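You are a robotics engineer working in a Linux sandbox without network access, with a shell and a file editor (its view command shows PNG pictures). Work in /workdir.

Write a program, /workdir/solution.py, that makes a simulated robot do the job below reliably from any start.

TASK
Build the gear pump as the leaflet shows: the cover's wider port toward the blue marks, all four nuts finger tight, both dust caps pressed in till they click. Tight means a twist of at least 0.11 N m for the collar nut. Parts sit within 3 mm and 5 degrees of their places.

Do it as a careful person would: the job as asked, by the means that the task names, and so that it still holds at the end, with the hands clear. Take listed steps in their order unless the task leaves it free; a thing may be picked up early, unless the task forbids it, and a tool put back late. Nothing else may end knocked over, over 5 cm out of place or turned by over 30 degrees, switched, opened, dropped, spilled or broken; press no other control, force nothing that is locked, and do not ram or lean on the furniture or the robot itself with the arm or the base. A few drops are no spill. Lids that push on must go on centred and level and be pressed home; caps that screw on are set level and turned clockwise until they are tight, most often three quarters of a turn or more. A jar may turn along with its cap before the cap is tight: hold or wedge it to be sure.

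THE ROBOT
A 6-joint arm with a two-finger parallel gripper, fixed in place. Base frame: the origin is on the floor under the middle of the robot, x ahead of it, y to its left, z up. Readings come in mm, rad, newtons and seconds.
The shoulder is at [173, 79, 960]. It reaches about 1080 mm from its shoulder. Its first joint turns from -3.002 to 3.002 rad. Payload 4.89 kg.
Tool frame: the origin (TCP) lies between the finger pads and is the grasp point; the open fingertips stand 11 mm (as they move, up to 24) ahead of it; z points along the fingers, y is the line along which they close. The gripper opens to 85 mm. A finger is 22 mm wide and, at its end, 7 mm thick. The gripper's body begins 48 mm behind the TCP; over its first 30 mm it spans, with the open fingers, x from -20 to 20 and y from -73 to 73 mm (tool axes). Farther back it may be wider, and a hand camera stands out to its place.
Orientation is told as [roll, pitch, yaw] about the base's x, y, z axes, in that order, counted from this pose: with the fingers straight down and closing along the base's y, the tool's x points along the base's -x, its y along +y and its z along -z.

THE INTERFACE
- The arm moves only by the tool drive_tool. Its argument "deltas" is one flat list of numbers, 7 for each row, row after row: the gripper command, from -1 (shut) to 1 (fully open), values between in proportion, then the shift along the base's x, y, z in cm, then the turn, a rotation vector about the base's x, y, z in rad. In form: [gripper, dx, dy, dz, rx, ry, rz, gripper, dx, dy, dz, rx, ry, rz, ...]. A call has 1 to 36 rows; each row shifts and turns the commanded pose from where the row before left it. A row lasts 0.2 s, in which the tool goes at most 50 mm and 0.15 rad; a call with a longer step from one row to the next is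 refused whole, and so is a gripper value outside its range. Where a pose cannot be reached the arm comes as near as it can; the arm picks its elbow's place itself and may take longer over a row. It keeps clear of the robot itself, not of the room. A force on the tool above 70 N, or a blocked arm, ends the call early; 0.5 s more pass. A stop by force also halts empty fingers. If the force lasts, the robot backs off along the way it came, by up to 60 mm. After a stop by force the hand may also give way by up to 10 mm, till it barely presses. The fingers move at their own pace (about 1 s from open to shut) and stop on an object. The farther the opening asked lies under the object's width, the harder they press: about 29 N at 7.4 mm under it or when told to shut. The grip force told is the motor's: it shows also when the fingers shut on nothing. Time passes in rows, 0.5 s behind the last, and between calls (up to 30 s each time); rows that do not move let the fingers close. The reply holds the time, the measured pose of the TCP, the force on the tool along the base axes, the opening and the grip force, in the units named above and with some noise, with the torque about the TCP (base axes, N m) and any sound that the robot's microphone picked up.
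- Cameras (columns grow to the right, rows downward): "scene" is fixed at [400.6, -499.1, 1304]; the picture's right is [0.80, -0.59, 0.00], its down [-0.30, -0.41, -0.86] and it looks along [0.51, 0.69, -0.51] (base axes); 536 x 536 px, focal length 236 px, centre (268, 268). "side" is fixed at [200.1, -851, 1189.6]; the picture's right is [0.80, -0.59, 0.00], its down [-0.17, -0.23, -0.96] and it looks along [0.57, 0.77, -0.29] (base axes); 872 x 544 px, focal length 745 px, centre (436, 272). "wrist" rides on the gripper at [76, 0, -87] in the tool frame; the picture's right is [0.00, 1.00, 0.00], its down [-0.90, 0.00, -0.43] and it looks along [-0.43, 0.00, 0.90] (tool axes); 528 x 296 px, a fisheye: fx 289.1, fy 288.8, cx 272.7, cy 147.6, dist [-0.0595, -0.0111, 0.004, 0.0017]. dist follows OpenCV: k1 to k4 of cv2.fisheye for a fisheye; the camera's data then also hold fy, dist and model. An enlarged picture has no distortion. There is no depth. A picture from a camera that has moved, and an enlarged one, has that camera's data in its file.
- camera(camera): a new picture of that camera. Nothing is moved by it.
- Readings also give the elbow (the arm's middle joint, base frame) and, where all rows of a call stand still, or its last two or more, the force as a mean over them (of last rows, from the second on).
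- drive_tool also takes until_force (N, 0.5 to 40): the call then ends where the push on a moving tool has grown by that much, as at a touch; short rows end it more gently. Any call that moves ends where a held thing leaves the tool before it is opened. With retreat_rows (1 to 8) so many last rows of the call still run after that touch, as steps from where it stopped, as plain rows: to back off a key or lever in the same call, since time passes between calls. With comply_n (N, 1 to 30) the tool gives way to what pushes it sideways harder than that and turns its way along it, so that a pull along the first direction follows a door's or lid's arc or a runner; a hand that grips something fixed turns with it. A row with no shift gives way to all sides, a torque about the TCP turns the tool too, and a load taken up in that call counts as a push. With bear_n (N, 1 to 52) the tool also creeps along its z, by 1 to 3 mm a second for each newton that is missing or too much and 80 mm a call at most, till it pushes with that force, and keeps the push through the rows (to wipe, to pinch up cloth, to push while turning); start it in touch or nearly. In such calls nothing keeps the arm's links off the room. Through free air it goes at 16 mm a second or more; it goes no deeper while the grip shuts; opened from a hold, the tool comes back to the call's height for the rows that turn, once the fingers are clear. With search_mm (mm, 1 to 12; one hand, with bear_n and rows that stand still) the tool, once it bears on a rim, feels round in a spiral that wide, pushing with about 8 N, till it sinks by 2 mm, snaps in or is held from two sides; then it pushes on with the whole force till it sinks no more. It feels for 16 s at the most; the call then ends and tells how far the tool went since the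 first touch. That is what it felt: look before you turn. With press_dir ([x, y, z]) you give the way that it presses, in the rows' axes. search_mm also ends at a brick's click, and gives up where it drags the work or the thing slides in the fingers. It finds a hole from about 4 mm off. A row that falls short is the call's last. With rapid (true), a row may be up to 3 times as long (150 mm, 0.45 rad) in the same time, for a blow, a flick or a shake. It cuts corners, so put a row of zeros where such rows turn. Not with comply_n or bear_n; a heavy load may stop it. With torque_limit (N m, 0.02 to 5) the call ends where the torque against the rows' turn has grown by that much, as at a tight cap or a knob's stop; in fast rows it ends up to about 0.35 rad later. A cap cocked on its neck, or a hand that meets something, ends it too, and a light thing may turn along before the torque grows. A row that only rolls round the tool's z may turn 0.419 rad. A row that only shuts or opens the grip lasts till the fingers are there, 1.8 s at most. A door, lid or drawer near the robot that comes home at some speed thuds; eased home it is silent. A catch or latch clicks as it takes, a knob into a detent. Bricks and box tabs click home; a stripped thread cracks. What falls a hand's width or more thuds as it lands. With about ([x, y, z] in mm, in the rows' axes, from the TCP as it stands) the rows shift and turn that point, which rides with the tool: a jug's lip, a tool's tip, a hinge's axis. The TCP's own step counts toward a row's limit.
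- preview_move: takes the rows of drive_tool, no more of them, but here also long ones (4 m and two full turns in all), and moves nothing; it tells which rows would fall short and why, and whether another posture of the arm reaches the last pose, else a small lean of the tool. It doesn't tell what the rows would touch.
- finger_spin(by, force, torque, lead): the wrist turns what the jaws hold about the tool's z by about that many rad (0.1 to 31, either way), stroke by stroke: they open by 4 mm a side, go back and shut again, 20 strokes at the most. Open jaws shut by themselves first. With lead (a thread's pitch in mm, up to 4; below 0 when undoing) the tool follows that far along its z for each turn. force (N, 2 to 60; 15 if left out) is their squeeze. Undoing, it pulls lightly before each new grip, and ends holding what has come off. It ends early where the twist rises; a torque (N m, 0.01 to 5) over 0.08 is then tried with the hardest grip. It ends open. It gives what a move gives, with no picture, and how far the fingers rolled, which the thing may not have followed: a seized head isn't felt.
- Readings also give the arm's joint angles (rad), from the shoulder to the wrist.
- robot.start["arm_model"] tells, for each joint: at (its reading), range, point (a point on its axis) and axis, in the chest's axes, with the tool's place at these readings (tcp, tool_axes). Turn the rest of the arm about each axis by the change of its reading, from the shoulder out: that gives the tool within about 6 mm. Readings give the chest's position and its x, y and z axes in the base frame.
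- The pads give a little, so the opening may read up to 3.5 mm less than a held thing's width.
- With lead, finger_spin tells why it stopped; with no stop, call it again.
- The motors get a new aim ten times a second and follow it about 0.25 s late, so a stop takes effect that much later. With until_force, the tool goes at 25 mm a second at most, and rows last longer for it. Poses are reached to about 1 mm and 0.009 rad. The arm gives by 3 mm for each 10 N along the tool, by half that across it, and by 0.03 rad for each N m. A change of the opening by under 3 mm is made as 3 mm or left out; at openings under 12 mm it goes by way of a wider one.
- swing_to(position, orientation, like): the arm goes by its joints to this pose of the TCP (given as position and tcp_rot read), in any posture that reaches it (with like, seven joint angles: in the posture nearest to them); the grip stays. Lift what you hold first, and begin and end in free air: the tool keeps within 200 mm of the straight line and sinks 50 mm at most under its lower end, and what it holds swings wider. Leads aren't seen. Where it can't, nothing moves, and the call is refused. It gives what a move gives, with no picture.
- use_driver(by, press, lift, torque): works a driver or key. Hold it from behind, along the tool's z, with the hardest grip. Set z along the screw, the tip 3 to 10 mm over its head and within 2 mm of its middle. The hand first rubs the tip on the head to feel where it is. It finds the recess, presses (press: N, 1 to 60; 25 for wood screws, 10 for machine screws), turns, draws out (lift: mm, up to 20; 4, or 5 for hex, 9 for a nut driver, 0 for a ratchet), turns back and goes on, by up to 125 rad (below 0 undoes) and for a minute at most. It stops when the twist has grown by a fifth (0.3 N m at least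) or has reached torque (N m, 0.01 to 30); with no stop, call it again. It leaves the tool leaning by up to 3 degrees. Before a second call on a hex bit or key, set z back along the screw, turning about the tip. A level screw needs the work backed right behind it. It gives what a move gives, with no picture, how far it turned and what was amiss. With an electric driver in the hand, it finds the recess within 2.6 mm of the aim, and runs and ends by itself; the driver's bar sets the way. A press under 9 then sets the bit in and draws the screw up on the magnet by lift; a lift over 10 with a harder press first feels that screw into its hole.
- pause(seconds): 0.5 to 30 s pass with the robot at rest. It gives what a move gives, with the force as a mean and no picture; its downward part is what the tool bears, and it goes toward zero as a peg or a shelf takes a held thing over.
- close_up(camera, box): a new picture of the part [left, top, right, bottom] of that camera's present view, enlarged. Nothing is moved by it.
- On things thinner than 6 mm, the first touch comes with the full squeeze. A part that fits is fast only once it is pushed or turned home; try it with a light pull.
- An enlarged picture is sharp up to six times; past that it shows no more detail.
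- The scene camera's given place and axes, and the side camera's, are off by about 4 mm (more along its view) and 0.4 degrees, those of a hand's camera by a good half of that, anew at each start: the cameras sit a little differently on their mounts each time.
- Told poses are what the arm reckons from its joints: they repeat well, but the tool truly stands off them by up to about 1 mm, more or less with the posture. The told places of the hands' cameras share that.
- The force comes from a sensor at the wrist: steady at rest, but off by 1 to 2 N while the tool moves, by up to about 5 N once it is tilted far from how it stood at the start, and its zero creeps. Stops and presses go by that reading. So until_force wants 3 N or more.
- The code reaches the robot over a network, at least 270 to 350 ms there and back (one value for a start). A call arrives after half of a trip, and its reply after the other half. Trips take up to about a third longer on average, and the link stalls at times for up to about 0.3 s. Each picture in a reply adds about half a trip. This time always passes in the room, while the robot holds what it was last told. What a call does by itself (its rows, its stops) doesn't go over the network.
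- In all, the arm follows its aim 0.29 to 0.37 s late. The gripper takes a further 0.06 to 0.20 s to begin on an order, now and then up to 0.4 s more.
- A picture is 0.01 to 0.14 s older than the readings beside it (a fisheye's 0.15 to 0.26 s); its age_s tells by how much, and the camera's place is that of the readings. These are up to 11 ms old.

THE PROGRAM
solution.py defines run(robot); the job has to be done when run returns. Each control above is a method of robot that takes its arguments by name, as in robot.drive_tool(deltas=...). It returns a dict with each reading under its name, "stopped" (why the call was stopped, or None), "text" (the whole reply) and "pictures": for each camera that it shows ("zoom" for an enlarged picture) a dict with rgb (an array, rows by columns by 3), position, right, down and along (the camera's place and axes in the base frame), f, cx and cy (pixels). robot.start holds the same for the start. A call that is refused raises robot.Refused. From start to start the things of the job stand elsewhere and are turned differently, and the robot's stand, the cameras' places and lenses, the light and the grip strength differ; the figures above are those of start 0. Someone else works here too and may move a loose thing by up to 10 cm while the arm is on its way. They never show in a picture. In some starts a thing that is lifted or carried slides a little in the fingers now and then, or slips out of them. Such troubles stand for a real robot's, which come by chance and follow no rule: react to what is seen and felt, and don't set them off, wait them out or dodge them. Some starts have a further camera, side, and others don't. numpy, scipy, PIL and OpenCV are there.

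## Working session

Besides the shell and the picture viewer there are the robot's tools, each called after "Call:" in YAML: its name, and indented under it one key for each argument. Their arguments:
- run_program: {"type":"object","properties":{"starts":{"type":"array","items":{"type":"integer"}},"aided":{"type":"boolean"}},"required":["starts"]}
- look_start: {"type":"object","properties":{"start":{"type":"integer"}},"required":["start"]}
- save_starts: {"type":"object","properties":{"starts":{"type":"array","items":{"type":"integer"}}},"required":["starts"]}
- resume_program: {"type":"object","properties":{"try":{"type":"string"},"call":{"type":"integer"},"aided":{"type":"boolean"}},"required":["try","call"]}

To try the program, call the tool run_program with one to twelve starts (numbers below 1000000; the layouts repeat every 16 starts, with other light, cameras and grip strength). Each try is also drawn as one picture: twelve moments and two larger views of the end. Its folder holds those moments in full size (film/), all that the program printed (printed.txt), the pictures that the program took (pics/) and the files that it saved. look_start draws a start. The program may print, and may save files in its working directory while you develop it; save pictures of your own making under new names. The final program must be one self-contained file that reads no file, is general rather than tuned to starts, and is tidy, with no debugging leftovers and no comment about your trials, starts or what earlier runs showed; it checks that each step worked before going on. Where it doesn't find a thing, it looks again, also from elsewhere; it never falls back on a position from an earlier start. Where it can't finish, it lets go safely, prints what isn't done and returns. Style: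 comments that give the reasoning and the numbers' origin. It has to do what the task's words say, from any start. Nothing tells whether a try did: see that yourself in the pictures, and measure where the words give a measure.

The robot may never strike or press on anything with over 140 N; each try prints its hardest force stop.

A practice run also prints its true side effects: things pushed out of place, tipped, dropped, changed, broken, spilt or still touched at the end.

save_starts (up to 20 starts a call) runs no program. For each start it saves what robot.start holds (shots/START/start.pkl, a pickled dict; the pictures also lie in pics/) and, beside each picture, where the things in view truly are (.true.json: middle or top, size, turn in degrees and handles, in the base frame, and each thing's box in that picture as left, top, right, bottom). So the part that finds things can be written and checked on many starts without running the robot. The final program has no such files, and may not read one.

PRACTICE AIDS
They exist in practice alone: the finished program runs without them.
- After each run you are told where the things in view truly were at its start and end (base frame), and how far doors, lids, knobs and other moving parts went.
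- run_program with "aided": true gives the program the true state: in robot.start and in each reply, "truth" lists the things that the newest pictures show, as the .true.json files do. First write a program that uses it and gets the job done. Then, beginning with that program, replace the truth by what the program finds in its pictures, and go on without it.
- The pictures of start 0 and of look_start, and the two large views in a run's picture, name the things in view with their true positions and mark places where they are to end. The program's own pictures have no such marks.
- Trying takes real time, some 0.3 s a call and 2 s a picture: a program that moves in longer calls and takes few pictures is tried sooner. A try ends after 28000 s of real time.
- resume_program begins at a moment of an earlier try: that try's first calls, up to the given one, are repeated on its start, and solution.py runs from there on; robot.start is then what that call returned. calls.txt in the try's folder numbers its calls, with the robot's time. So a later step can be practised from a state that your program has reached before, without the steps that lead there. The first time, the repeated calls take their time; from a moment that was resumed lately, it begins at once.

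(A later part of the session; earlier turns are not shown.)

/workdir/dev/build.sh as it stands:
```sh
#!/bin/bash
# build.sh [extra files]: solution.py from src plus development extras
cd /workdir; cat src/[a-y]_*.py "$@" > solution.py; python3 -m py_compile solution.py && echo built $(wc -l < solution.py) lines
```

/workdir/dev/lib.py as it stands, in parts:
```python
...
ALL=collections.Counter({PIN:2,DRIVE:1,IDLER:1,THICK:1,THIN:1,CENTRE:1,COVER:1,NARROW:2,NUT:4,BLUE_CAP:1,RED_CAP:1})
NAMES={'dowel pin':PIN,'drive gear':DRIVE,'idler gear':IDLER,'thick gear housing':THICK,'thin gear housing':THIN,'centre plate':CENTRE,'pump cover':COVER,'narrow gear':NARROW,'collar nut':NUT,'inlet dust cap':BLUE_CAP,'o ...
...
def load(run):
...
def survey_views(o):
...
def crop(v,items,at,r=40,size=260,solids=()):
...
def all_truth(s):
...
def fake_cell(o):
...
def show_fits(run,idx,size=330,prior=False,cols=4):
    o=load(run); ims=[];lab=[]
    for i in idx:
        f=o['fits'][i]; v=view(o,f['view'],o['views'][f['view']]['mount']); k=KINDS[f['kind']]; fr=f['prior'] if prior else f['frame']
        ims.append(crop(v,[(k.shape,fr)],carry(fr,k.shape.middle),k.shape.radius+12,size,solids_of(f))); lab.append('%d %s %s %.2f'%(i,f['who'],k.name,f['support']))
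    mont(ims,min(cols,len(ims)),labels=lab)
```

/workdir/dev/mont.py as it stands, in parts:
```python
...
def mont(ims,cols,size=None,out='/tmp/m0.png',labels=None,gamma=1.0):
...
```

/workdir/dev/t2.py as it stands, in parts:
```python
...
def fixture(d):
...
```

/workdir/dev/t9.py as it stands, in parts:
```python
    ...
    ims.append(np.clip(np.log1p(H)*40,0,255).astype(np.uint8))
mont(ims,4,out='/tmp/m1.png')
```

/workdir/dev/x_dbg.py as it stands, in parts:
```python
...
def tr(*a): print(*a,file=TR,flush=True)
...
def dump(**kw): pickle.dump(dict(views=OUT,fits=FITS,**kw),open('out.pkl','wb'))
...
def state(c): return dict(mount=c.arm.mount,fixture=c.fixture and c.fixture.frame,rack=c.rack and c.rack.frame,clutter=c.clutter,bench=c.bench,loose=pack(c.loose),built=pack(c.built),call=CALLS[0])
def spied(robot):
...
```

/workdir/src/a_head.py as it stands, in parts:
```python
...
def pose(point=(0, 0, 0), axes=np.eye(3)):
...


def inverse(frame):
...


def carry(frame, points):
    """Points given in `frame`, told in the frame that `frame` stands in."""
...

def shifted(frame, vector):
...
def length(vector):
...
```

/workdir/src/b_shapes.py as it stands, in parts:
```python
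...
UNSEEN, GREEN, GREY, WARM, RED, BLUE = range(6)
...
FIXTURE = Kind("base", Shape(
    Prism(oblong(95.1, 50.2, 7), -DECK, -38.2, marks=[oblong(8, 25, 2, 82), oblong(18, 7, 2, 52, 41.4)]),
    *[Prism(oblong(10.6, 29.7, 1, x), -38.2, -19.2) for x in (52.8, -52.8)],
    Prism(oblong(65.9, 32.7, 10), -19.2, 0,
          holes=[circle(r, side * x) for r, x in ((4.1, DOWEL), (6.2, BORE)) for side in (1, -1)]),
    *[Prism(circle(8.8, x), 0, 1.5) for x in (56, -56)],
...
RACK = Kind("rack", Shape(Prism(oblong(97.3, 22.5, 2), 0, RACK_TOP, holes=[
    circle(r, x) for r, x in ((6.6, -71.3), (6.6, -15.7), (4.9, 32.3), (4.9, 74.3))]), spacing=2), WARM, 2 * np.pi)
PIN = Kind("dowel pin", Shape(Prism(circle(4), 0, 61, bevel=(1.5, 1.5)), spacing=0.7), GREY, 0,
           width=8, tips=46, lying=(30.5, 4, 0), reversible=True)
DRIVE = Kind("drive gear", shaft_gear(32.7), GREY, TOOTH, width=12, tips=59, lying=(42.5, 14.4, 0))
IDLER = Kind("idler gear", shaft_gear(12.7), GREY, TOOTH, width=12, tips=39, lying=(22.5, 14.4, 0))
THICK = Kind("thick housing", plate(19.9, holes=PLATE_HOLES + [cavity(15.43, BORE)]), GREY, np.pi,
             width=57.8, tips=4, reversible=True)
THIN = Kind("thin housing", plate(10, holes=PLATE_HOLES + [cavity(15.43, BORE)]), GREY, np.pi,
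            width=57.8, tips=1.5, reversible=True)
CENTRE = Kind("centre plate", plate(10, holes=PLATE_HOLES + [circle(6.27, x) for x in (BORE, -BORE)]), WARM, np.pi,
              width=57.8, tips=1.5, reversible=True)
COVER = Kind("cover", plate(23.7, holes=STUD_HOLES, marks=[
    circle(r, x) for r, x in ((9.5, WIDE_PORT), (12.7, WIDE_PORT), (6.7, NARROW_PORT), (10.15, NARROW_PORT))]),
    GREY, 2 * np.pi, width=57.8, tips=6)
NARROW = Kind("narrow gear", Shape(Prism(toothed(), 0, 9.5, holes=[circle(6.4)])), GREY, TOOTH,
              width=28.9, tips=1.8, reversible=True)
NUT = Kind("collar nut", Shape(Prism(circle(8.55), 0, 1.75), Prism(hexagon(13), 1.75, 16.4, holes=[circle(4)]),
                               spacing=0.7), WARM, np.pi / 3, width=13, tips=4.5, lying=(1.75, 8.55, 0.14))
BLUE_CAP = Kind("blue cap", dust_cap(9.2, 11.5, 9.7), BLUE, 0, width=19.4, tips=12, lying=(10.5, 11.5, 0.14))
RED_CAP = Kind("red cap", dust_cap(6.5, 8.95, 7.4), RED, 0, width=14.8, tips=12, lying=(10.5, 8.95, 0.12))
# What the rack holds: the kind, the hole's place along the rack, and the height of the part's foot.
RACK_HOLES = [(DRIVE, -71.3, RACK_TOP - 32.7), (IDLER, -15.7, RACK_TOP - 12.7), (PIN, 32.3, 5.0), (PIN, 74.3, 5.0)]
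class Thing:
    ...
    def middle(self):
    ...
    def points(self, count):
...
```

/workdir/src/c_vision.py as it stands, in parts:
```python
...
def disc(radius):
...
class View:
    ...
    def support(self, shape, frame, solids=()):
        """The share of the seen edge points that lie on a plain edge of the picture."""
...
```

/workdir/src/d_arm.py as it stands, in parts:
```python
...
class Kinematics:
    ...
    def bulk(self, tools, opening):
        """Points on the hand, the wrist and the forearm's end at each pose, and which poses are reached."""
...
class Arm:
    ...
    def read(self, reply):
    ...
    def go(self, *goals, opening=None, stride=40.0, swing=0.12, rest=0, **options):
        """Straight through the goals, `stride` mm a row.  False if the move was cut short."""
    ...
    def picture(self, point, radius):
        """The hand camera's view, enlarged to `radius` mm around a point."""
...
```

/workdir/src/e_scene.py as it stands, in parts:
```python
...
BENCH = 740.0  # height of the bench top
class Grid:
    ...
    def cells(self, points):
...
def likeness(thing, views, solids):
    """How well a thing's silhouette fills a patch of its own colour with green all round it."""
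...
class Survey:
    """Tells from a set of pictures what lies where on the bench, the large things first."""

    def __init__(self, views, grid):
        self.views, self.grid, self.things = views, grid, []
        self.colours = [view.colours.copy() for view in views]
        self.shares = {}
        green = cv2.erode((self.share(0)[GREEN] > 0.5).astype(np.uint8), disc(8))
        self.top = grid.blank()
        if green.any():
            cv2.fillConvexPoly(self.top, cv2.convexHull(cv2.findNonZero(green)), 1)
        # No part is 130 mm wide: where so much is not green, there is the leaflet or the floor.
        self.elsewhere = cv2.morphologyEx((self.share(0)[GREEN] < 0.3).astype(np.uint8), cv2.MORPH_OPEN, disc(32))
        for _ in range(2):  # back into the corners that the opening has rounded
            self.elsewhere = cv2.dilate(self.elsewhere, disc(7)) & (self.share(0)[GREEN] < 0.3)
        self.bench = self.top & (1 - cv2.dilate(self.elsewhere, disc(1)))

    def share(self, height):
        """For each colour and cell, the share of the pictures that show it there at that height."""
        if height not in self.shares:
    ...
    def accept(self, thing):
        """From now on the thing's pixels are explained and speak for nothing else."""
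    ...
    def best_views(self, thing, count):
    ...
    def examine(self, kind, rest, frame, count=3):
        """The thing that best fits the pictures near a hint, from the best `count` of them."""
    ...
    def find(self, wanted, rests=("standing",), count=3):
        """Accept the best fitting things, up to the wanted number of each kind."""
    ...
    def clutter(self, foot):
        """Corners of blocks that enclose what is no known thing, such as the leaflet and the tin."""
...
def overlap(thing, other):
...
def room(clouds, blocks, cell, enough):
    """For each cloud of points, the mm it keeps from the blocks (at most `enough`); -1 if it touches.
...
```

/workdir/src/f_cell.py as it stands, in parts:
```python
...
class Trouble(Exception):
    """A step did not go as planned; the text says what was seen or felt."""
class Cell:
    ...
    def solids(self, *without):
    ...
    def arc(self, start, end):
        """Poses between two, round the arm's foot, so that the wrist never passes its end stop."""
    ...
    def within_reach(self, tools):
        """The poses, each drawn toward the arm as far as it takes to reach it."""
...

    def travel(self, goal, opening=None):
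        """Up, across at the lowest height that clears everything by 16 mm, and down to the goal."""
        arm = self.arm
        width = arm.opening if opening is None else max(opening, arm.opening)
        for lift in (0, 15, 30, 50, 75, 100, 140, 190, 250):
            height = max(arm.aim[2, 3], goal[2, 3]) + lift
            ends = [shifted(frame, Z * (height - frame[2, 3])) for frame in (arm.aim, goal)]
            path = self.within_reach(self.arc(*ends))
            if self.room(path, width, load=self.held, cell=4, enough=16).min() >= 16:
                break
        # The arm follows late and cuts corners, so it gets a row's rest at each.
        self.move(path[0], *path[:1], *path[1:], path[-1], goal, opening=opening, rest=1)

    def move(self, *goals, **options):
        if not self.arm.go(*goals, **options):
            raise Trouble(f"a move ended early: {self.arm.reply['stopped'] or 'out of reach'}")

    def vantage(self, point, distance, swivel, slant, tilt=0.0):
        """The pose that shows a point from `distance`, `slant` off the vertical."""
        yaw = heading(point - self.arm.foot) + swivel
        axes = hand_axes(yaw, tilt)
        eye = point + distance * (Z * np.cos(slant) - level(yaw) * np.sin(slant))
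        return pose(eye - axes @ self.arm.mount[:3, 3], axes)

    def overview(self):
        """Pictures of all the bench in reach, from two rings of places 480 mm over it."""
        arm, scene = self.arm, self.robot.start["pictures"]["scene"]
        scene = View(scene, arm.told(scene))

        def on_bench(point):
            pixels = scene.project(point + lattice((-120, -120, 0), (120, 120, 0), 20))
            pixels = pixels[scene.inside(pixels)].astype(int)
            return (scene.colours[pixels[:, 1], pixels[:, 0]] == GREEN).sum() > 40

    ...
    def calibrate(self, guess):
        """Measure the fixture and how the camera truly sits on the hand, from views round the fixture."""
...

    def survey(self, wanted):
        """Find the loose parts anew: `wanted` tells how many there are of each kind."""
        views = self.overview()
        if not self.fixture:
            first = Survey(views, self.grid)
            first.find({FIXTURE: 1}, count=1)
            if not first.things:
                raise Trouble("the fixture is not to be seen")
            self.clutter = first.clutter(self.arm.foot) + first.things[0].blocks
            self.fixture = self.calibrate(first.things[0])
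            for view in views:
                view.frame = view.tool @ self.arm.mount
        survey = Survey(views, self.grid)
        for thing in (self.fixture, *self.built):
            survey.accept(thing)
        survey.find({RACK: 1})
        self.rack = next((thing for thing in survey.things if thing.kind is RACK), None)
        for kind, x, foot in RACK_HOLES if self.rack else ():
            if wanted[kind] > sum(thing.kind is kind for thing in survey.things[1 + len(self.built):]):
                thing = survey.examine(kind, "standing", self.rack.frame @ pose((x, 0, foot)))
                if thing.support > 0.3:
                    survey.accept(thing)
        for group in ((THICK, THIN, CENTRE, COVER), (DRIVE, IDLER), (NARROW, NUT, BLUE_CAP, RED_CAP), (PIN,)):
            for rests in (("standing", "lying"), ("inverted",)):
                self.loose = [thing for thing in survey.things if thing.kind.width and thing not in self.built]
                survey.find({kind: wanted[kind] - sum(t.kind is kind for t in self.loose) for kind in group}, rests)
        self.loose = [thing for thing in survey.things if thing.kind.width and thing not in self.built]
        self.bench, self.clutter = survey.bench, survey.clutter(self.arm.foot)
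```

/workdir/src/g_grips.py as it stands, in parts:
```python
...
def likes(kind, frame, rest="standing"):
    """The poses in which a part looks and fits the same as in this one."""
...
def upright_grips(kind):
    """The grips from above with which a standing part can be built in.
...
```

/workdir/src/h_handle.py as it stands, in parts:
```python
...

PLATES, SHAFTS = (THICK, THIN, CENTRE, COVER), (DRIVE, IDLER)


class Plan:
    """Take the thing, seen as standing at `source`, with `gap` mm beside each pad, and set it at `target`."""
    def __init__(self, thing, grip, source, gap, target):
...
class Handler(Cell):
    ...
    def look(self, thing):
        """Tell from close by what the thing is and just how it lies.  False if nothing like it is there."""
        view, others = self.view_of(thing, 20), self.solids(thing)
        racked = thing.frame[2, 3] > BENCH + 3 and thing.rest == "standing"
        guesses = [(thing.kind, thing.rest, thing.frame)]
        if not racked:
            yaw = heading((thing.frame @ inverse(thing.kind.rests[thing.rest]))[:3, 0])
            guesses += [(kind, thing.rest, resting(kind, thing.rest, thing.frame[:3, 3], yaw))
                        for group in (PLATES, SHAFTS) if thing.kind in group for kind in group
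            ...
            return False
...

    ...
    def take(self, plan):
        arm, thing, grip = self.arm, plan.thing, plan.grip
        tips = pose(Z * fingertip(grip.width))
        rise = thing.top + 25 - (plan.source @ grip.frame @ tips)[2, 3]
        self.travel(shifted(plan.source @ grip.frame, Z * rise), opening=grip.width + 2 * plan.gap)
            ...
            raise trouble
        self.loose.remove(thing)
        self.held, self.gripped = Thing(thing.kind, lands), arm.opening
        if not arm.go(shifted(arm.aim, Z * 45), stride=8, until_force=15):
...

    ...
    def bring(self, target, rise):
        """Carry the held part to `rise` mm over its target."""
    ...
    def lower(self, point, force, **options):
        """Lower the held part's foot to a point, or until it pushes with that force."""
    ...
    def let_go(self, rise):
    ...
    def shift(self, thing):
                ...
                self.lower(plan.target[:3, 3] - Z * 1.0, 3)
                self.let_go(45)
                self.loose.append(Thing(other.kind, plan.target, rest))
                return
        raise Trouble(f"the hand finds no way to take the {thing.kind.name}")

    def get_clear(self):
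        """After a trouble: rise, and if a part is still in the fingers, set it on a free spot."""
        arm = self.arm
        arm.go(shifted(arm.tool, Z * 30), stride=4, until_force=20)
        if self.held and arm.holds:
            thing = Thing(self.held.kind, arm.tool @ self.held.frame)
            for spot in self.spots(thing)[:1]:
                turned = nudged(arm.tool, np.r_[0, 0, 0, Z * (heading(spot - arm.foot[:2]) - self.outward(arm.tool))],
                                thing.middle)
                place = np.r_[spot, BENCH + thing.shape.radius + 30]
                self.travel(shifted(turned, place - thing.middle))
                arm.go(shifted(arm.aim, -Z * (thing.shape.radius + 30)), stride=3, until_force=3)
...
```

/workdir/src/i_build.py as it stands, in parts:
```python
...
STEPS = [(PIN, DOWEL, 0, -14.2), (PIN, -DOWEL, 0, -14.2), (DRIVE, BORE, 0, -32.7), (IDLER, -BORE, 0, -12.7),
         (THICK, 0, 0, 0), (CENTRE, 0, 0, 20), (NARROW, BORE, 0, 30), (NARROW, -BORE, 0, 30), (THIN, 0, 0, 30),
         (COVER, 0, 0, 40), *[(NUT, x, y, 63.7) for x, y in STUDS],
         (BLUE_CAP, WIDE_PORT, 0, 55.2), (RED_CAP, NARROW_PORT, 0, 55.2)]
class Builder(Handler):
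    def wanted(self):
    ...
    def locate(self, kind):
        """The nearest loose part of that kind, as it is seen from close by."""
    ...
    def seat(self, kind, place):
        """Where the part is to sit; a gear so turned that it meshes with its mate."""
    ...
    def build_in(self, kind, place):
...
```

View /tmp/m0.png

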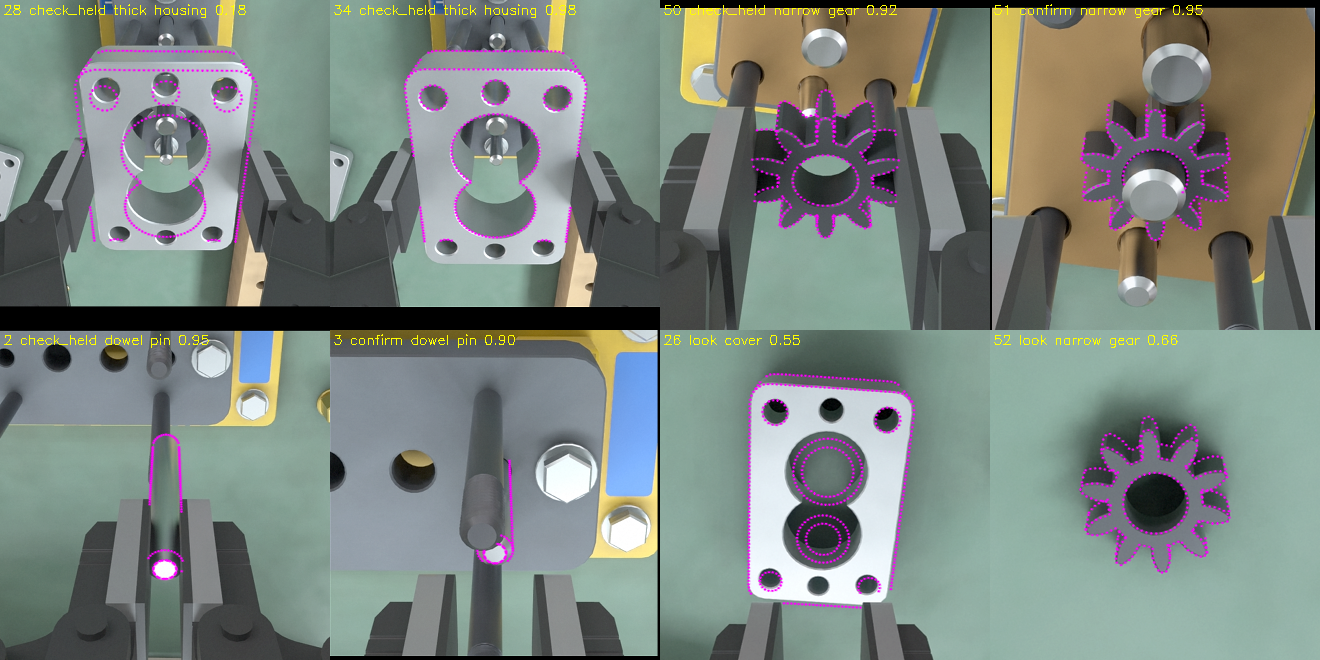

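```bash
cd /workdir && python3 - <<'E'
p='src/f_cell.py'; s=open(p).read()
a=s.index('    def travel(self'); b=s.index('    def move(self')
s=s[:a]+'''    def travel(self, goal, opening=None):
        """Up, across at the lowest height that clears everything by 16 mm, and down to the goal."""
        arm = self.arm
        width = arm.opening if opening is None else max(opening, arm.opening)

        def across(height):
            path = self.within_reach(self.arc(*(shifted(end, Z * (height - end[2, 3])) for end in (arm.aim, goal))))
            return path, self.room(path, width, load=self.held, cell=4, enough=16) >= 16

        def follow(*goals):
            # A part is carried at half speed, so that it does not fly far should it slip.
            self.move(*goals, opening=opening, stride=22 if self.held else 40, rest=1)

        # Any loose thing may have been moved into the way, so the tallest one sets the least height.
        hand = arm.kinematics.bulk([arm.aim, goal], width)[0]
        hang = max((end[2, 3] - cloud[:, 2].min() for end, cloud in zip((arm.aim, goal), hand)))
        if self.held:
            hang = max(hang, *(end[2, 3] - carry(end, self.held.points(400))[:, 2].min() for end in (arm.aim, goal)))
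        least = hang + 12 + max([thing.shape.height for thing in self.loose if thing.frame[2, 3] < BENCH + 3]
                                + [25]) + BENCH
        if self.held and goal[2, 3] > max(arm.aim[2, 3], least):  # stay low for as much of the way as is clear
            path, clear = across(max(arm.aim[2, 3], least))
            count = np.argmin(np.r_[clear, False])
            if count > 2:
                follow(path[0], *path[:count - 1])
        for lift in (0, 15, 30, 50, 75, 100, 140, 190, 250):
            path, clear = across(max(arm.aim[2, 3], goal[2, 3], least) + lift)
            if clear.all():
                break
        # The arm follows late and cuts corners, so it gets a row's rest at each.
        follow(path[0], *path, path[-1], goal)

'''+s[b:]
a=s.index('    def survey(self')
s=s[:a]+'''    def add_parts(self, survey, wanted):
        """Add to the loose parts what the survey shows of the missing ones."""
        def missing(kind):
            return wanted[kind] - sum(thing.kind is kind and thing not in self.built for thing in survey.things)

        for kind, x, foot in RACK_HOLES if self.rack else ():
            frame = self.rack.frame @ pose((x, 0, foot))
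            if missing(kind) and not any(overlap(Thing(kind, frame), thing) for thing in self.loose):
                thing = survey.examine(kind, "standing", frame)
                if thing.support > 0.3:
                    survey.accept(thing)
        for group in (PLATES, SHAFTS, (NARROW, NUT, BLUE_CAP, RED_CAP), (PIN,)):
            for rests in (("standing", "lying"), ("inverted",)):
                survey.find({kind: missing(kind) for kind in group}, rests)
        self.loose = [thing for thing in survey.things if thing.kind.width and thing not in self.built]

    def survey(self, wanted):
        """Find the loose parts anew: `wanted` tells how many there are of each kind."""
        views = self.overview()
        if not self.fixture:
            first = Survey(views, self.grid)
            first.find({FIXTURE: 1}, count=1)
            if not first.things:
                raise Trouble("the fixture is not to be seen")
            self.clutter = first.clutter(self.arm.foot) + first.things[0].blocks
            self.fixture = self.calibrate(first.things[0])
            for view in views:
                view.frame = view.tool @ self.arm.mount
        survey = Survey(views, self.grid, [self.fixture, *self.built])
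        survey.find({RACK: 1})
        self.rack, self.loose = next((thing for thing in survey.things if thing.kind is RACK), None), []
        self.add_parts(survey, wanted)
        self.bench, self.clutter = survey.bench, survey.clutter(self.arm.foot)

    def seek(self, wanted, place):
        """Look for the missing parts within 170 mm of a place, from three sides."""
        place, views = np.r_[place[:2], BENCH], []
        for way in ((400, -1.0, 0.4), (400, 0, 0.3), (400, 1.0, 0.4)):
            self.travel(self.within_reach([self.vantage(place, *way)])[0], opening=0)
            views.append(self.arm.picture(place, 170))
        survey = Survey(views, self.grid, self.solids())
        survey.bench = self.bench
        self.add_parts(survey, wanted)
'''
open(p,'w').write(s)
p='src/e_scene.py'; s=open(p).read()
s=s.replace("def __init__(self, views, grid):","def __init__(self, views, grid, known=()):")
s=s.replace('''        self.bench = self.top & (1 - cv2.dilate(self.elsewhere, disc(1)))
''','''        self.bench = self.top & (1 - cv2.dilate(self.elsewhere, disc(1)))
        for thing in known:
            self.accept(thing)
''')
open(p,'w').write(s)
p='src/b_shapes.py'; s=open(p).read()
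s=s.replace("# What the rack holds","PLATES, SHAFTS = (THICK, THIN, CENTRE, COVER), (DRIVE, IDLER)  # kinds that look alike\n# What the rack holds")
open(p,'w').write(s)
p='src/h_handle.py'; s=open(p).read()
s=s.replace("PLATES, SHAFTS = (THICK, THIN, CENTRE, COVER), (DRIVE, IDLER)\n\n\n","")
s=s.replace('''        self.loose.remove(thing)
        self.held, self.gripped''','''        self.loose.remove(thing)
        self.held, self.gripped''')
s=s.replace('''        """Tell from close by what the thing is and just how it lies.  False if nothing like it is there."""
''','''        """Tell from close by what the thing is and just how it lies.  False if nothing like it is there."""
        self.doubtful = thing
''')
s=s.replace('''        arm, thing, grip = self.arm, plan.thing, plan.grip
''','''        arm, thing, grip = self.arm, plan.thing, plan.grip
        self.doubtful = thing
''')
s=s.replace('''        """After a trouble: rise, and if a part is still in the fingers, set it on a free spot."""
        arm = self.arm
''','''        """After a trouble: rise, and if a part is still in the fingers, set it on a free spot.

        Returns the place near which the part that was being handled should now be.
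        """
        arm = self.arm
        if self.doubtful in self.loose:
            self.loose.remove(self.doubtful)
            arm.go(shifted(arm.tool, Z * 30), stride=4, until_force=20)
            return self.doubtful.middle
''')
s=s.replace('''                self.let_go(45)
        self.held = None
''','''                self.let_go(45)
        self.held = None
        return arm.tool[:3, 3]
''')
open(p,'w').write(s)
E
cat > dev/e7.py <<'E'
def run(robot):
    c=spied(robot); states=[]; n=0; arm=c.arm
    try:
        c.survey(c.wanted())
        while len(c.built)<10 and n<9:
            kind,*place=STEPS[len(c.built)]
            states.append(state(c)); tr('STEP',len(c.built),kind.name)
            try: c.build_in(kind,place)
            except Trouble as e:
                print('TROUBLE',kind.name,e); tr('TROUBLE',e); n+=1; at=c.get_clear(); c.seek(c.wanted(),at)
                if len(c.loose)<16-len(c.built): print('survey'); c.survey(c.wanted())
                continue
        print(' '.join('%.1f/%.2f'%((inverse(c.fixture.frame)@t.frame)[2,3]-s[3],t.support) for t,s in zip(c.built,STEPS)))
        states.append(state(c)); print('call',CALLS[0])
        if len(c.built)==10:
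            kind,*place=STEPS[10]; seat=c.seat(kind,place); thing=c.locate(kind)
            plan=c.plan(thing,upright_grips(kind),likes(kind,seat)); c.take(plan)
            c.bring(plan.target,c.fixture.top+12-plan.target[2,3])
            c.lower(plan.target[:3,3],4); print('nut touches at',c.foot[2]-plan.target[2,3],'call',CALLS[0])
            states.append(dict(state(c),held=c.held.frame,target=plan.target))
    except Trouble as e: print('TROUBLE',e)
    finally: dump(start=robot.start,states=states,**state(c))
E
dev/build.sh dev/x_dbg.py dev/e7.py
```

```text
built 1550 lines
```

Call:
run_program:
  starts: [3,8,11,15]

```text
start 3: the program ran to its end; ended at 694 s after 264 calls; force stops 0; side effects: gp nut0 is still touched; picture: runs/015_start3/film.png
truly, at the start (base frame, mm): dowel pin middle [761.0, 117.0, 775.0], turned -20.0 degrees; dowel pin middle [800.0, 102.0, 775.0], turned -20.0 degrees; drive gear middle [357.0, 432.0, 779.0], turned -136.0 degrees; idler gear middle [716.0, 133.0, 795.0], turned -20.0 degrees; thick gear housing middle [448.0, 521.0, 750.0], turned -76.0 degrees; centre plate middle [179.0, 650.0, 745.0], turned -170.0 degrees; narrow gear middle [606.0, 272.0, 745.0], turned 5.0 degrees; narrow gear middle [394.0, 214.0, 745.0], turned -57.0 degrees; thin gear housing middle [456.0, 285.0, 745.0], turned 101.0 degrees; pump cover middle [433.0, 741.0, 752.0], turned -83.0 degrees; collar nut middle [326.0, 369.0, 748.0], turned -173.0 degrees; collar nut middle [628.0, 100.0, 748.0], turned -68.0 degrees; collar nut middle [872.0, 221.0, 748.0], turned 51.0 degrees; collar nut middle [530.0, 180.0, 748.0], turned -22.0 degrees; inlet dust cap middle [667.0, 43.0, 751.0], turned -131.0 degrees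; outlet dust cap middle [754.0, 254.0, 749.0], turned -110.0 degrees
truly, at the end (base frame, mm): dowel pin middle [491.0, 400.0, 803.0], turned 15.0 degrees; dowel pin middle [542.0, 349.0, 802.0], turned 16.0 degrees; drive gear middle [507.0, 384.0, 793.0], turned -45.0 degrees; idler gear middle [525.0, 366.0, 803.0], turned -62.0 degrees; thick gear housing middle [517.0, 375.0, 796.0], turned 135.0 degrees; centre plate middle [517.0, 375.0, 811.0], turned 135.0 degrees; narrow gear middle [526.0, 366.0, 821.0], turned -72.0 degrees; narrow gear middle [508.0, 383.0, 821.0], turned 72.0 degrees; thin gear housing middle [517.0, 375.0, 821.0], turned -45.0 degrees; pump cover middle [516.0, 375.0, 838.0], turned -45.0 degrees; collar nut middle [478.0, 385.0, 866.0], turned 165.0 degrees; collar nut middle [628.0, 100.0, 748.0], turned -68.0 degrees; collar nut middle [872.0, 221.0, 748.0], turned 51.0 degrees; collar nut middle [530.0, 180.0, 748.0], turned -22.0 degrees; inlet dust cap middle [667.0, 43.0, 751.0], turned -131.0 degrees; outlet dust cap middle [754.0, 254.0, 749.0], turned -110.0 degrees
TROUBLE drive gear the drive gear is not where it was
survey
0.4/0.93 0.0/0.94 -0.1/0.84 -0.3/0.86 0.2/0.92 -0.5/0.84 -1.0/0.91 -0.1/0.91 0.6/0.93 0.0/0.86
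call 251
nut touches at 7.786578928401468 call 264

start 8: the program ran to its end; ended at 690 s after 254 calls; force stops 0; side effects: gp nut3 is still touched; picture: runs/015_start8/film.png
truly, at the start (base frame, mm): dowel pin middle [859.0, -263.0, 775.0], turned -91.0 degrees; dowel pin middle [859.0, -305.0, 775.0], turned -91.0 degrees; drive gear middle [636.0, -31.0, 779.0], turned -113.0 degrees; idler gear middle [860.0, -215.0, 795.0], turned -91.0 degrees; thick gear housing middle [770.0, 101.0, 750.0], turned 103.0 degrees; centre plate middle [571.0, 319.0, 745.0], turned 138.0 degrees; narrow gear middle [581.0, -244.0, 745.0], turned 17.0 degrees; narrow gear middle [560.0, 6.0, 745.0], turned 32.0 degrees; thin gear housing middle [632.0, 154.0, 745.0], turned -88.0 degrees; pump cover middle [849.0, 354.0, 752.0], turned -163.0 degrees; collar nut middle [806.0, 20.0, 748.0], turned 37.0 degrees; collar nut middle [567.0, -316.0, 748.0], turned 113.0 degrees; collar nut middle [759.0, -450.0, 748.0], turned -10.0 degrees; collar nut middle [513.0, -296.0, 748.0], turned -176.0 degrees; inlet dust cap middle [709.0, -517.0, 751.0], turned -154.0 degrees; outlet dust cap middle [557.0, -386.0, 749.0], turned 2.0 degrees
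truly, at the end (base frame, mm): dowel pin middle [730.0, -14.0, 803.0], turned -74.0 degrees; dowel pin middle [730.0, -86.0, 802.0], turned -71.0 degrees; drive gear middle [730.0, -37.0, 793.0], turned -18.0 degrees; idler gear middle [730.0, -63.0, 803.0], turned -179.0 degrees; thick gear housing middle [730.0, -50.0, 796.0], turned 90.0 degrees; centre plate middle [730.0, -50.0, 811.0], turned 90.0 degrees; narrow gear middle [730.0, -63.0, 821.0], turned -45.0 degrees; narrow gear middle [730.0, -38.0, 821.0], turned 135.0 degrees; thin gear housing middle [730.0, -50.0, 821.0], turned 90.0 degrees; pump cover middle [730.0, -50.0, 838.0], turned -90.0 degrees; collar nut middle [806.0, 20.0, 748.0], turned 37.0 degrees; collar nut middle [567.0, -316.0, 748.0], turned 113.0 degrees; collar nut middle [759.0, -450.0, 748.0], turned -10.0 degrees; collar nut middle [710.0, -16.0, 866.0], turned 180.0 degrees; inlet dust cap middle [709.0, -517.0, 751.0], turned -154.0 degrees; outlet dust cap middle [557.0, -386.0, 749.0], turned 2.0 degrees
TROUBLE centre plate the centre plate stops 4.3 mm short of its seat
TROUBLE centre plate the centre plate is not where it was
0.4/0.94 0.1/0.96 0.4/0.87 -0.2/0.89 -0.5/0.91 -0.8/0.90 -0.6/0.93 -0.0/0.92 0.1/0.93 0.1/0.86
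call 241
nut touches at 6.273551032872092 call 254

start 11: the program ran to its end; ended at 1064 s after 401 calls; force stops 0; side effects: none; picture: runs/015_start11/film.png
truly, at the start (base frame, mm): dowel pin middle [900.0, -262.0, 775.0], turned -90.0 degrees; dowel pin middle [900.0, -304.0, 775.0], turned -90.0 degrees; drive gear middle [766.0, -349.0, 779.0], turned -94.0 degrees; idler gear middle [900.0, -214.0, 795.0], turned -90.0 degrees; thick gear housing middle [722.0, 228.0, 750.0], turned 159.0 degrees; centre plate middle [876.0, 266.0, 745.0], turned 97.0 degrees; narrow gear middle [774.0, -244.0, 745.0], turned -77.0 degrees; narrow gear middle [806.0, 110.0, 745.0], turned 148.0 degrees; thin gear housing middle [735.0, 46.0, 745.0], turned -84.0 degrees; pump cover middle [728.0, 340.0, 752.0], turned -72.0 degrees; collar nut middle [806.0, -85.0, 748.0], turned -66.0 degrees; collar nut middle [827.0, -169.0, 748.0], turned 176.0 degrees; collar nut middle [670.0, -127.0, 748.0], turned 112.0 degrees; collar nut middle [714.0, -152.0, 748.0], turned -124.0 degrees; inlet dust cap middle [761.0, -168.0, 751.0], turned -91.0 degrees; outlet dust cap middle [884.0, -85.0, 749.0], turned -151.0 degrees
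truly, at the end (base frame, mm): dowel pin middle [880.0, 86.0, 802.0], turned -74.0 degrees; dowel pin middle [880.0, 14.0, 802.0], turned -74.0 degrees; drive gear middle [766.0, -349.0, 779.0], turned -94.0 degrees; idler gear middle [900.0, -214.0, 795.0], turned -90.0 degrees; thick gear housing middle [722.0, 228.0, 750.0], turned 159.0 degrees; centre plate middle [876.0, 266.0, 745.0], turned 97.0 degrees; narrow gear middle [774.0, -244.0, 745.0], turned -77.0 degrees; narrow gear middle [806.0, 110.0, 745.0], turned 148.0 degrees; thin gear housing middle [735.0, 46.0, 745.0], turned -84.0 degrees; pump cover middle [728.0, 340.0, 752.0], turned -72.0 degrees; collar nut middle [806.0, -85.0, 748.0], turned -66.0 degrees; collar nut middle [827.0, -169.0, 748.0], turned 176.0 degrees; collar nut middle [670.0, -127.0, 748.0], turned 112.0 degrees; collar nut middle [714.0, -152.0, 748.0], turned -124.0 degrees; inlet dust cap middle [761.0, -168.0, 751.0], turned -91.0 degrees; outlet dust cap middle [884.0, -85.0, 749.0], turned -151.0 degrees
TROUBLE drive gear no drive gear is to be seen
survey
TROUBLE drive gear the drive gear is not where it was
survey
TROUBLE drive gear no drive gear is to be seen
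survey
TROUBLE drive gear the drive gear is not where it was
survey
TROUBLE drive gear no drive gear is to be seen
survey
TROUBLE drive gear the drive gear is not where it was
survey
TROUBLE drive gear no drive gear is to be seen
survey
TROUBLE drive gear the drive gear is not where it was
survey
TROUBLE drive gear no drive gear is to be seen
survey
0.5/0.89 0.8/0.82
call 401

start 15: the program ran to its end; ended at 657 s after 250 calls; force stops 0; side effects: gp nut1 is still touched; picture: runs/015_start15/film.png
truly, at the start (base frame, mm): dowel pin middle [846.0, -225.0, 775.0], turned -58.0 degrees; dowel pin middle [869.0, -261.0, 775.0], turned -58.0 degrees; drive gear middle [540.0, -290.0, 779.0], turned -141.0 degrees; idler gear middle [821.0, -184.0, 795.0], turned -58.0 degrees; thick gear housing middle [823.0, 137.0, 750.0], turned 85.0 degrees; centre plate middle [627.0, 250.0, 745.0], turned 58.0 degrees; narrow gear middle [591.0, -89.0, 745.0], turned 145.0 degrees; narrow gear middle [639.0, -239.0, 745.0], turned 111.0 degrees; thin gear housing middle [622.0, 74.0, 745.0], turned 31.0 degrees; pump cover middle [870.0, 289.0, 752.0], turned 164.0 degrees; collar nut middle [601.0, -5.0, 748.0], turned -118.0 degrees; collar nut middle [524.0, 65.0, 748.0], turned -85.0 degrees; collar nut middle [846.0, -351.0, 748.0], turned -154.0 degrees; collar nut middle [686.0, -168.0, 748.0], turned 97.0 degrees; inlet dust cap middle [650.0, -18.0, 751.0], turned -35.0 degrees; outlet dust cap middle [550.0, -145.0, 749.0], turned -93.0 degrees
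truly, at the end (base frame, mm): dowel pin middle [730.0, 36.0, 803.0], turned -45.0 degrees; dowel pin middle [730.0, -36.0, 802.0], turned -45.0 degrees; drive gear middle [730.0, 13.0, 793.0], turned -18.0 degrees; idler gear middle [730.0, -13.0, 803.0], turned -143.0 degrees; thick gear housing middle [730.0, 0.0, 796.0], turned -90.0 degrees; centre plate middle [730.0, 0.0, 811.0], turned -90.0 degrees; narrow gear middle [730.0, 12.0, 821.0], turned -117.0 degrees; narrow gear middle [730.0, -12.0, 821.0], turned 63.0 degrees; thin gear housing middle [730.0, 0.0, 821.0], turned -90.0 degrees; pump cover middle [730.0, 0.0, 838.0], turned -90.0 degrees; collar nut middle [601.0, -5.0, 748.0], turned -118.0 degrees; collar nut middle [710.0, 34.0, 866.0], turned 0.0 degrees; collar nut middle [846.0, -351.0, 748.0], turned -154.0 degrees; collar nut middle [686.0, -168.0, 748.0], turned 97.0 degrees; inlet dust cap middle [650.0, -18.0, 751.0], turned -35.0 degrees; outlet dust cap middle [550.0, -145.0, 749.0], turned -93.0 degrees
TROUBLE drive gear no drive gear is to be seen
survey
0.5/0.88 -0.0/0.91 0.1/0.80 0.5/0.77 0.3/0.93 -0.2/0.89 -1.1/0.92 -0.6/0.90 -0.2/0.94 -0.2/0.84
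call 237
nut touches at 7.516237485220586 call 250
```

```bash
cd /workdir && for s in 3 11 15; do echo == $s; grep -E "look (drive|idler)|take drive|TROUBLE" runs/015_start$s/trace.txt | head -8| cut -c1-170; done; echo; sed -n '/STEP 5/,/STEP 6/p' runs/015_start8/trace.txt | grep -v "drive_ [0-9]*  p.* w 0.0" | grep -vE "look (thi|cov)" | cut -c1-230 | head -32
```

```text
== 3
 fit8 look drive gear standing s 0.39 like 0.80 at [643.4 147.6 785.6] d [ 1.3 -6.4  0. ]
 fit9 take drive gear s 0.11 d(tool) [-0.36 -0.18  0.01] r [ 0  0 -8]
TROUBLE the drive gear is not where it was
 fit10 look drive gear standing s 0.66 like 0.49 at [356.7 431.6 779.7] d [0.3 0.1 0. ]
 fit11 look idler gear standing s 0.46 like 0.51 at [360.1 437.7 769.6] d [3.7 6.1 0. ]
 fit12 take drive gear s 0.87 d(tool) [ 0.09  0.24 -0.03] r [ 1  0 11]
 fit15 look idler gear standing s 0.84 like 0.80 at [715.3 132.8 795.3] d [ 0.  -0.1  0. ]
== 11
 fit8 look idler gear standing s 0.51 like 0.31 at [ 899.4 -214.1  796. ] d [0.  0.1 0. ]
TROUBLE no drive gear is to be seen
 fit9 look drive gear standing s 0.36 like 0.80 at [ 881.2 -155.2  785.8] d [-2.1  1.1  0. ]
 fit10 take drive gear s 0.08 d(tool) [0.63 0.18 0.05] r [  1   0 -16]
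TROUBLE the drive gear is not where it was
 fit11 look idler gear standing s 0.59 like 0.41 at [ 900.2 -214.2  795.2] d [0.2 0.6 0. ]
TROUBLE no drive gear is to be seen
 fit12 look drive gear standing s 0.34 like 0.80 at [ 881.1 -155.3  785.5] d [-2.1  1.5  0. ]
== 15
 fit8 look idler gear standing s 0.83 like 0.80 at [ 821.2 -184.2  795.6] d [-0.3 -0.4  0. ]
TROUBLE no drive gear is to be seen
 fit9 look drive gear standing s 0.65 like 0.51 at [ 540.7 -290.2  779.6] d [-0.2  0.1  0. ]
 fit10 look idler gear standing s 0.49 like 0.58 at [ 547.3 -293.6  769.6] d [ 6.3 -3.3  0. ]
 fit11 take drive gear s 0.90 d(tool) [ 0.27 -0.08 -0.04] r [0 0 1]
 fit14 look idler gear standing s 0.83 like 0.80 at [ 821.1 -184.2  795.8] d [ 1.2 -0.8  0. ]

STEP 5 centre plate
  #127 t343 drive_ 26  p [573.7 320.1 862. ] d [0.1 0.1 0. ] r [-3  4  1] F [0.7 0.2 0.7] T [-0.02  0.07  0.02] w 65.2 0.0  
 fit24 look centre plate standing s 0.98 like 0.98 at [571.6 318.5 744.5] d [ 0.1 -0.1  0.1]
 plan centre plate 0.1s ('cost 0.0 gap 5.0 w 57.8 z', [0.0, 0.0, -1.0], 'swivel -1.29 -1.50', 'to', [730.0, -50.0, 806.0])
  #129 t350 drive_ 18  p [571.5 318.6 793.8] d [-0.1  0.1 -0.1] r [ 0  4 -1] F [ 0.9 -0.2  0.5] T [0.03 0.13 0.01] w 68.4 0.1  
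 fit28 take centre plate s 0.97 d(tool) [ 0.24  0.11 -0.16] r [ 0  0 -1]
  #131 t352 drive_ 2  p [571.9 318.7 784.2] d [ 0.4 -0.1  0.2] r [ 0  4 -2] F [0.7 0.1 0.4] T [0.01 0.11 0.02] w 68.4 0.1  
  #132 t355 drive_ 6 {'until_force': 4} p [571.5 319.1 760.4] d [ 0.   0.3 -0.1] r [ 0  4 -2] F [0.9 0.2 0.4] T [-0.02  0.13  0.03] w 68.4 0.0  
  #133 t357 drive_ 3  p [571.3 318.9 760.4] d [-0.2  0.1 -0.1] r [ 0  4 -2] F [0.8 0.  0.3] T [ 0.08  0.04 -0.02] w 58.0 35.7  ['mean force: [0.56, 0.13, 0.64]']
  #134 t360 drive_ 6 {'until_force': 15} p [571.4 318.4 805.2] d [-0.1 -0.4 -0.3] r [ 0  4 -2] F [ 1.2  0.1 -3.9] T [0.   0.17 0.  ] w 58.0 35.5  
  #135 t364 drive_ 17  p [691.5 120.8 805.1] d [-0.1  0.2 -0.4] r [4 1 2] F [ 0.9  0.4 -3.4] T [-0.05  0.14 -0.01] w 58.0 35.7  
  #136 t369 drive_ 19  p [730.  -50.  894.7] d [ 0.   0.1 -0.4] r [ 1 -2 -1] F [ 0.7  0.5 -3.4] T [-0.06  0.12 -0.01] w 58.0 35.5  ['mean force: [0.82, 0.26, -3.35]']
 fit29 check_held centre plate s 0.97 d(tool) [ 0.02  0.1  -0.28] r [ 0 -2 -2]
  #138 t371 drive_ 2  p [730.  -50.  894.8] d [ 0.1  0.1 -0. ] r [-1 -2  1] F [ 0.6  0.4 -3.1] T [-0.05  0.11 -0.01] w 58.0 35.7  
  #139 t377 drive_ 25 {'until_force': 10} p [730.3 -50.  831. ] d [0.4 0.1 7.3] r [-3 -2  2] F [ 0.9 -0.2 -1.5] T [-0.04  0.18  0.01] w 58.0 35.7 stopped in row 25: the force on the tool changed by as much as was asked; the comman
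TROUBLE the centre plate stops 4.3 mm short of its seat
  #140 t380 drive_ 8 {'until_force': 20} p [730.5 -49.8 860.7] d [ 0.2  0.2 -0.3] r [ 2  0 -1] F [ 0.7 -0.2 -3.3] T [ 0.02  0.1  -0.01] w 58.0 35.6  
  #141 t384 drive_ 18  p [589.9 -93.7 837.9] d [ 0.   0.2 -0.3] r [2 6 2] F [ 0.2 -0.3 -3.1] T [0.06 0.03 0.01] w 58.0 35.2  
  #142 t391 drive_ 28 {'until_force': 3} p [590.  -94.1 765.2] d [ 0.1 -0.2  9.7] r [2 6 2] F [ 1.2  0.  -2.5] T [-0.03  0.15  0.01] w 58.0 35.2 stopped in row 27: the force on the tool changed by as much as was asked; the command
  #143 t393 drive_ 3  p [590.  -94.1 765.2] d [0. 0. 0.] r [0 0 0] F [0.9 0.5 0.3] T [-0.08  0.13  0.  ] w 65.5 0.1  ['mean force: [0.82, 0.31, -0.17]']
  #144 t396 drive_ 6 {'until_force': 8} p [589.8 -94.  809.9] d [-0.2  0.1 -0.3] r [0 0 0] F [ 0.5 -0.2  0.4] T [ 0.03  0.07 -0.02] w 65.5 0.1  
STEP 5 centre plate
 fit30 look centre plate standing s 0.98 like 0.98 at [590.  -94.2 744.7] d [ 0.2  0.  -0.1]
 plan centre plate 0.0s ('cost 0.0 gap 5.0 w 57.8 z', [0.0, 0.0, -1.0], 'swivel -1.50 -1.50', 'to', [730.0, -50.0, 806.0])
  #153 t424 drive_ 20  p [589.9 -93.3 794.3] d [-0.1  0.9  0.2] r [-2 -1  2] F [0.9 0.5 0.6] T [-0.05  0.13  0.02] w 68.0 0.0  
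 fit34 take centre plate s 0.03 d(tool) [-0.15 -0.2  -0.02] r [ 0  0 19]
TROUBLE the centre plate is not where it was
  #155 t427 drive_ 8 {'until_force': 20} p [589.6 -93.5 824.4] d [-0.3 -0.2  0.1] r [0 0 0] F [1.  0.1 0. ] T [-0.02  0.14 -0.01] w 68.0 0.0  
STEP 5 centre plate
 fit35 look centre plate standing s 0.99 like 0.99 at [ 525.5 -158.2  745. ] d [-0.2 -0.  -0.2]
 plan centre plate 0.1s ('cost 0.0 gap 5.0 w 57.8 z', [0.0, 0.0, -1.0], 'swivel -1.30 -1.50', 'to', [730.0, -50.0, 806.0])
  #164 t455 drive_ 18  p [ 526.  -158.1  794.6] d [0.5 0.1 0.2] r [-2 -5 -2] F [0.9 0.2 0.6] T [-0.03  0.11  0.01] w 67.6 0.1  
```

```bash
cd /workdir && cat > dev/t14.py <<'E'
from lib import *
import lib
ims=[];lab=[];maps=[]
_rec=recognise
def rec2(kind,rest,frame,views,reach,solids):
    t=_rec(kind,rest,frame,views,reach,solids); t.parts=(np.mean([v.support(t.shape,t.frame,solids) for v in views]),likeness(t,views,solids)); return t
lib.recognise=rec2
for run in [a for a in sys.argv[1:] if a[0]!='-']:
    o=load(run); s=int(run.split('start')[1]); vs=survey_views(o); c=fake_cell(o)
    c.overview=lambda: vs
    cand=[]; ex=Survey.examine
    def ex2(self,*a,**k):
        t=ex(self,*a,**k); t.views=self.best_views(t,3); cand.append(t); t.parts=getattr(t,'parts',(0,0)); return t
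    Survey.examine=ex2; t0=time.time()
    try: c.survey(ALL)
    except Exception as e: print('EXC',repr(e))
    Survey.examine=ex
    T=all_truth(s)
    m=np.dstack([c.bench*60]*3).astype(np.uint8) if c.bench is not None else np.zeros((1175,675,3),np.uint8)
    for b in sorted(c.clutter,key=lambda b:b[:,2].max()): cv2.fillConvexPoly(m,cv2.convexHull(c.grid.cells(b).astype(np.int32)),(255,min(255,int(b[:,2].max()-740)),0))
    for t in c.solids():
        for b in t.blocks: cv2.polylines(m,[cv2.convexHull(c.grid.cells(b).astype(np.int32))],True,(0,255,255))
    maps.append(m[1050:200:-1,100:])
    def err(t): return min([length(np.array(x['centre'])-t.middle) for x in T if NAMES[x['name']] is t.kind],default=0)
    have=collections.Counter(t.kind for t in c.loose if err(t)<5)
    print(run,'t %.0f'%(time.time()-t0),'missing',[k.name for k in ALL-have],'false',[(t.kind.name,t.rest,t.middle.round(),round(t.support,2)) for t in c.loose if err(t)>=5],'maxerr %.1f'%max([err(t) for t in c.loose if err(t)<5],default=0))
    print('   weak:' if '-v' not in sys.argv else '   true:',' '.join('%s%s %.2f/%.2f'%(t.kind.name[:4],t.rest[0],*t.parts) for t in c.loose if '-v' in sys.argv or t.support<0.6))
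    print('   rejected:',' '.join('%s%s%s %.2f/%.2f'%(t.kind.name[:4],t.rest[0],'*' if err(t)<5 else '',*t.parts) for t in cand if t not in c.solids() and (t.support>0.4 or err(t)<5) and not any(overlap(t,u) and (t.kind is u.kind or t.support<u.support-0.12) for u in c.solids())))
    for t in cand:
        if t.views and ((t in c.loose and (err(t)>=5 or t.support<0.5)) or (t not in c.loose and t.kind in ALL-have and (t.support>0.25 or err(t)<15))):
            ims.append(crop(t.views[0],[(t.shape,t.frame)],t.middle,max(t.shape.radius*1.2,25),200)); lab.append('%d %s %s %.2f'%(s,t.kind.name[:6],t.rest[:3],t.support))
if ims: mont(ims[:40],8,labels=lab)
mont(maps,4,size=(400,590),out='/tmp/m1.png')
E
python3 dev/t14.py 015_start3 015_start11 015_start15 -v; grep -m1 "stopped in row 25" runs/015_start8/trace.txt | cut -c120-
```

```text
015_start3 t 17 missing ['drive gear', 'narrow gear'] false [('drive gear', 'standing', array([642., 154., 786.]), np.float64(0.31))] maxerr 1.4
   true: drivs 0.12/0.80 idles 0.70/0.60 dowes 0.57/0.80 dowes 0.55/0.80 cents 0.82/1.00 coves 0.82/0.97 thics 0.90/0.76 thins 0.85/0.73 colls 0.82/1.00 blues 0.81/1.00 colls 0.80/0.99 colls 0.76/0.99 colls 0.73/0.99 red l 0.61/1.00 narrs 0.71/0.64
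   rejected: racks* 0.14/0.45
015_start11 t 22 missing ['drive gear'] false [] maxerr 1.2
   true: idles 0.68/0.66 dowes 0.55/0.80 dowes 0.55/0.80 coves 0.76/0.96 cents 0.72/1.00 thins 0.85/0.76 thics 0.75/0.72 colls 0.73/0.98 colls 0.73/0.99 blues 0.72/1.00 colls 0.72/0.99 colls 0.71/0.99 red l 0.53/0.98 narrs 0.52/0.61 narrs 0.53/0.57
   rejected: racks* 0.16/0.31
015_start15 t 24 missing ['drive gear'] false [] maxerr 1.9
   true: idles 0.47/0.80 dowes 0.35/0.75 dowes 0.35/0.77 cents 0.66/1.00 coves 0.50/0.95 thics 0.55/0.76 thins 0.53/0.73 blues 0.66/1.00 colls 0.66/0.94 colls 0.63/0.97 colls 0.60/0.98 colls 0.52/0.94 narrs 0.53/0.64 red l 0.34/0.96 narrs 0.37/0.61
   rejected: racks* 0.09/0.30 racks* 0.08/0.09
4  0.18  0.01] w 58.0 35.7 stopped in row 25: the force on the tool changed by as much as was asked; the commanded pose now lies on the row's line, as far along as the tool got ["stopped in row 25: the force on the tool changed by as much as was asked; the commanded pose now lies on the row's line, as far along as the tool got"]
```

View /tmp/m0.png

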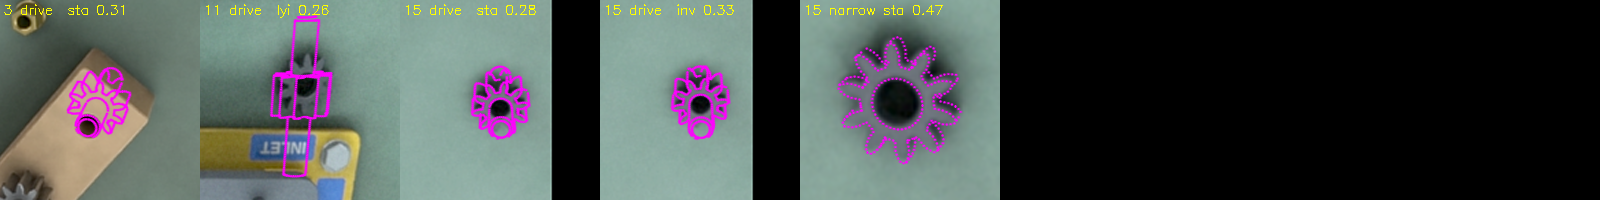

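```bash
cd /workdir && cat > dev/t16.py <<'E'
from lib import *
rs=[]
for s in range(16):
    r=sorted((int(length(np.array(t['centre'][:2])-(60,0))),t['name']) for t in all_truth(s)); rs.append((s,r[0][0]))
print(rs)
ims=[];lab=[]
for run in sys.argv[1:]:
    o=load(run); s=int(run.split('start')[1]); vs=survey_views(o); c=fake_cell(o)
    P=np.array([t['centre'] for t in all_truth(s) if t['name']=='drive gear'][0])
    sv=Survey(vs,c.grid); t=Thing(DRIVE,pose((*P[:2],740)))
    for v in sv.best_views(t,3):
        ims.append(crop(v,[],P,50,200)); lab.append(s)
    v=sv.best_views(t,1)[0]; pal=np.array([[0,0,0],[0,120,0],[200,200,200],[255,180,0],[255,0,0],[0,0,255]],np.uint8)
    class V: pass
    import copy; w=copy.copy(v); w.rgb=pal[v.colours]; ims.append(crop(w,[],P,50,200)); lab.append('col')
    a,b=c.grid.cells(P)
    for h in (0,35,42):
        sh=sv.share(h)[GREY:].sum(0)[b-30:b+30,a-30:a+30]
        ims.append(cv2.resize((sh*255).astype(np.uint8),(200,200),interpolation=cv2.INTER_NEAREST)); lab.append('h%d'%h)
    ims.append(cv2.resize((sv.bench[b-30:b+30,a-30:a+30]*255).astype(np.uint8),(200,200))); lab.append('bench')
mont(ims,8,labels=lab)
E
python3 dev/t16.py 015_start11 015_start15 015_start3
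```

```text
[(0, 590), (1, 509), (2, 627), (3, 396), (4, 604), (5, 528), (6, 629), (7, 689), (8, 500), (9, 569), (10, 608), (11, 623), (12, 549), (13, 511), (14, 592), (15, 468)]
```

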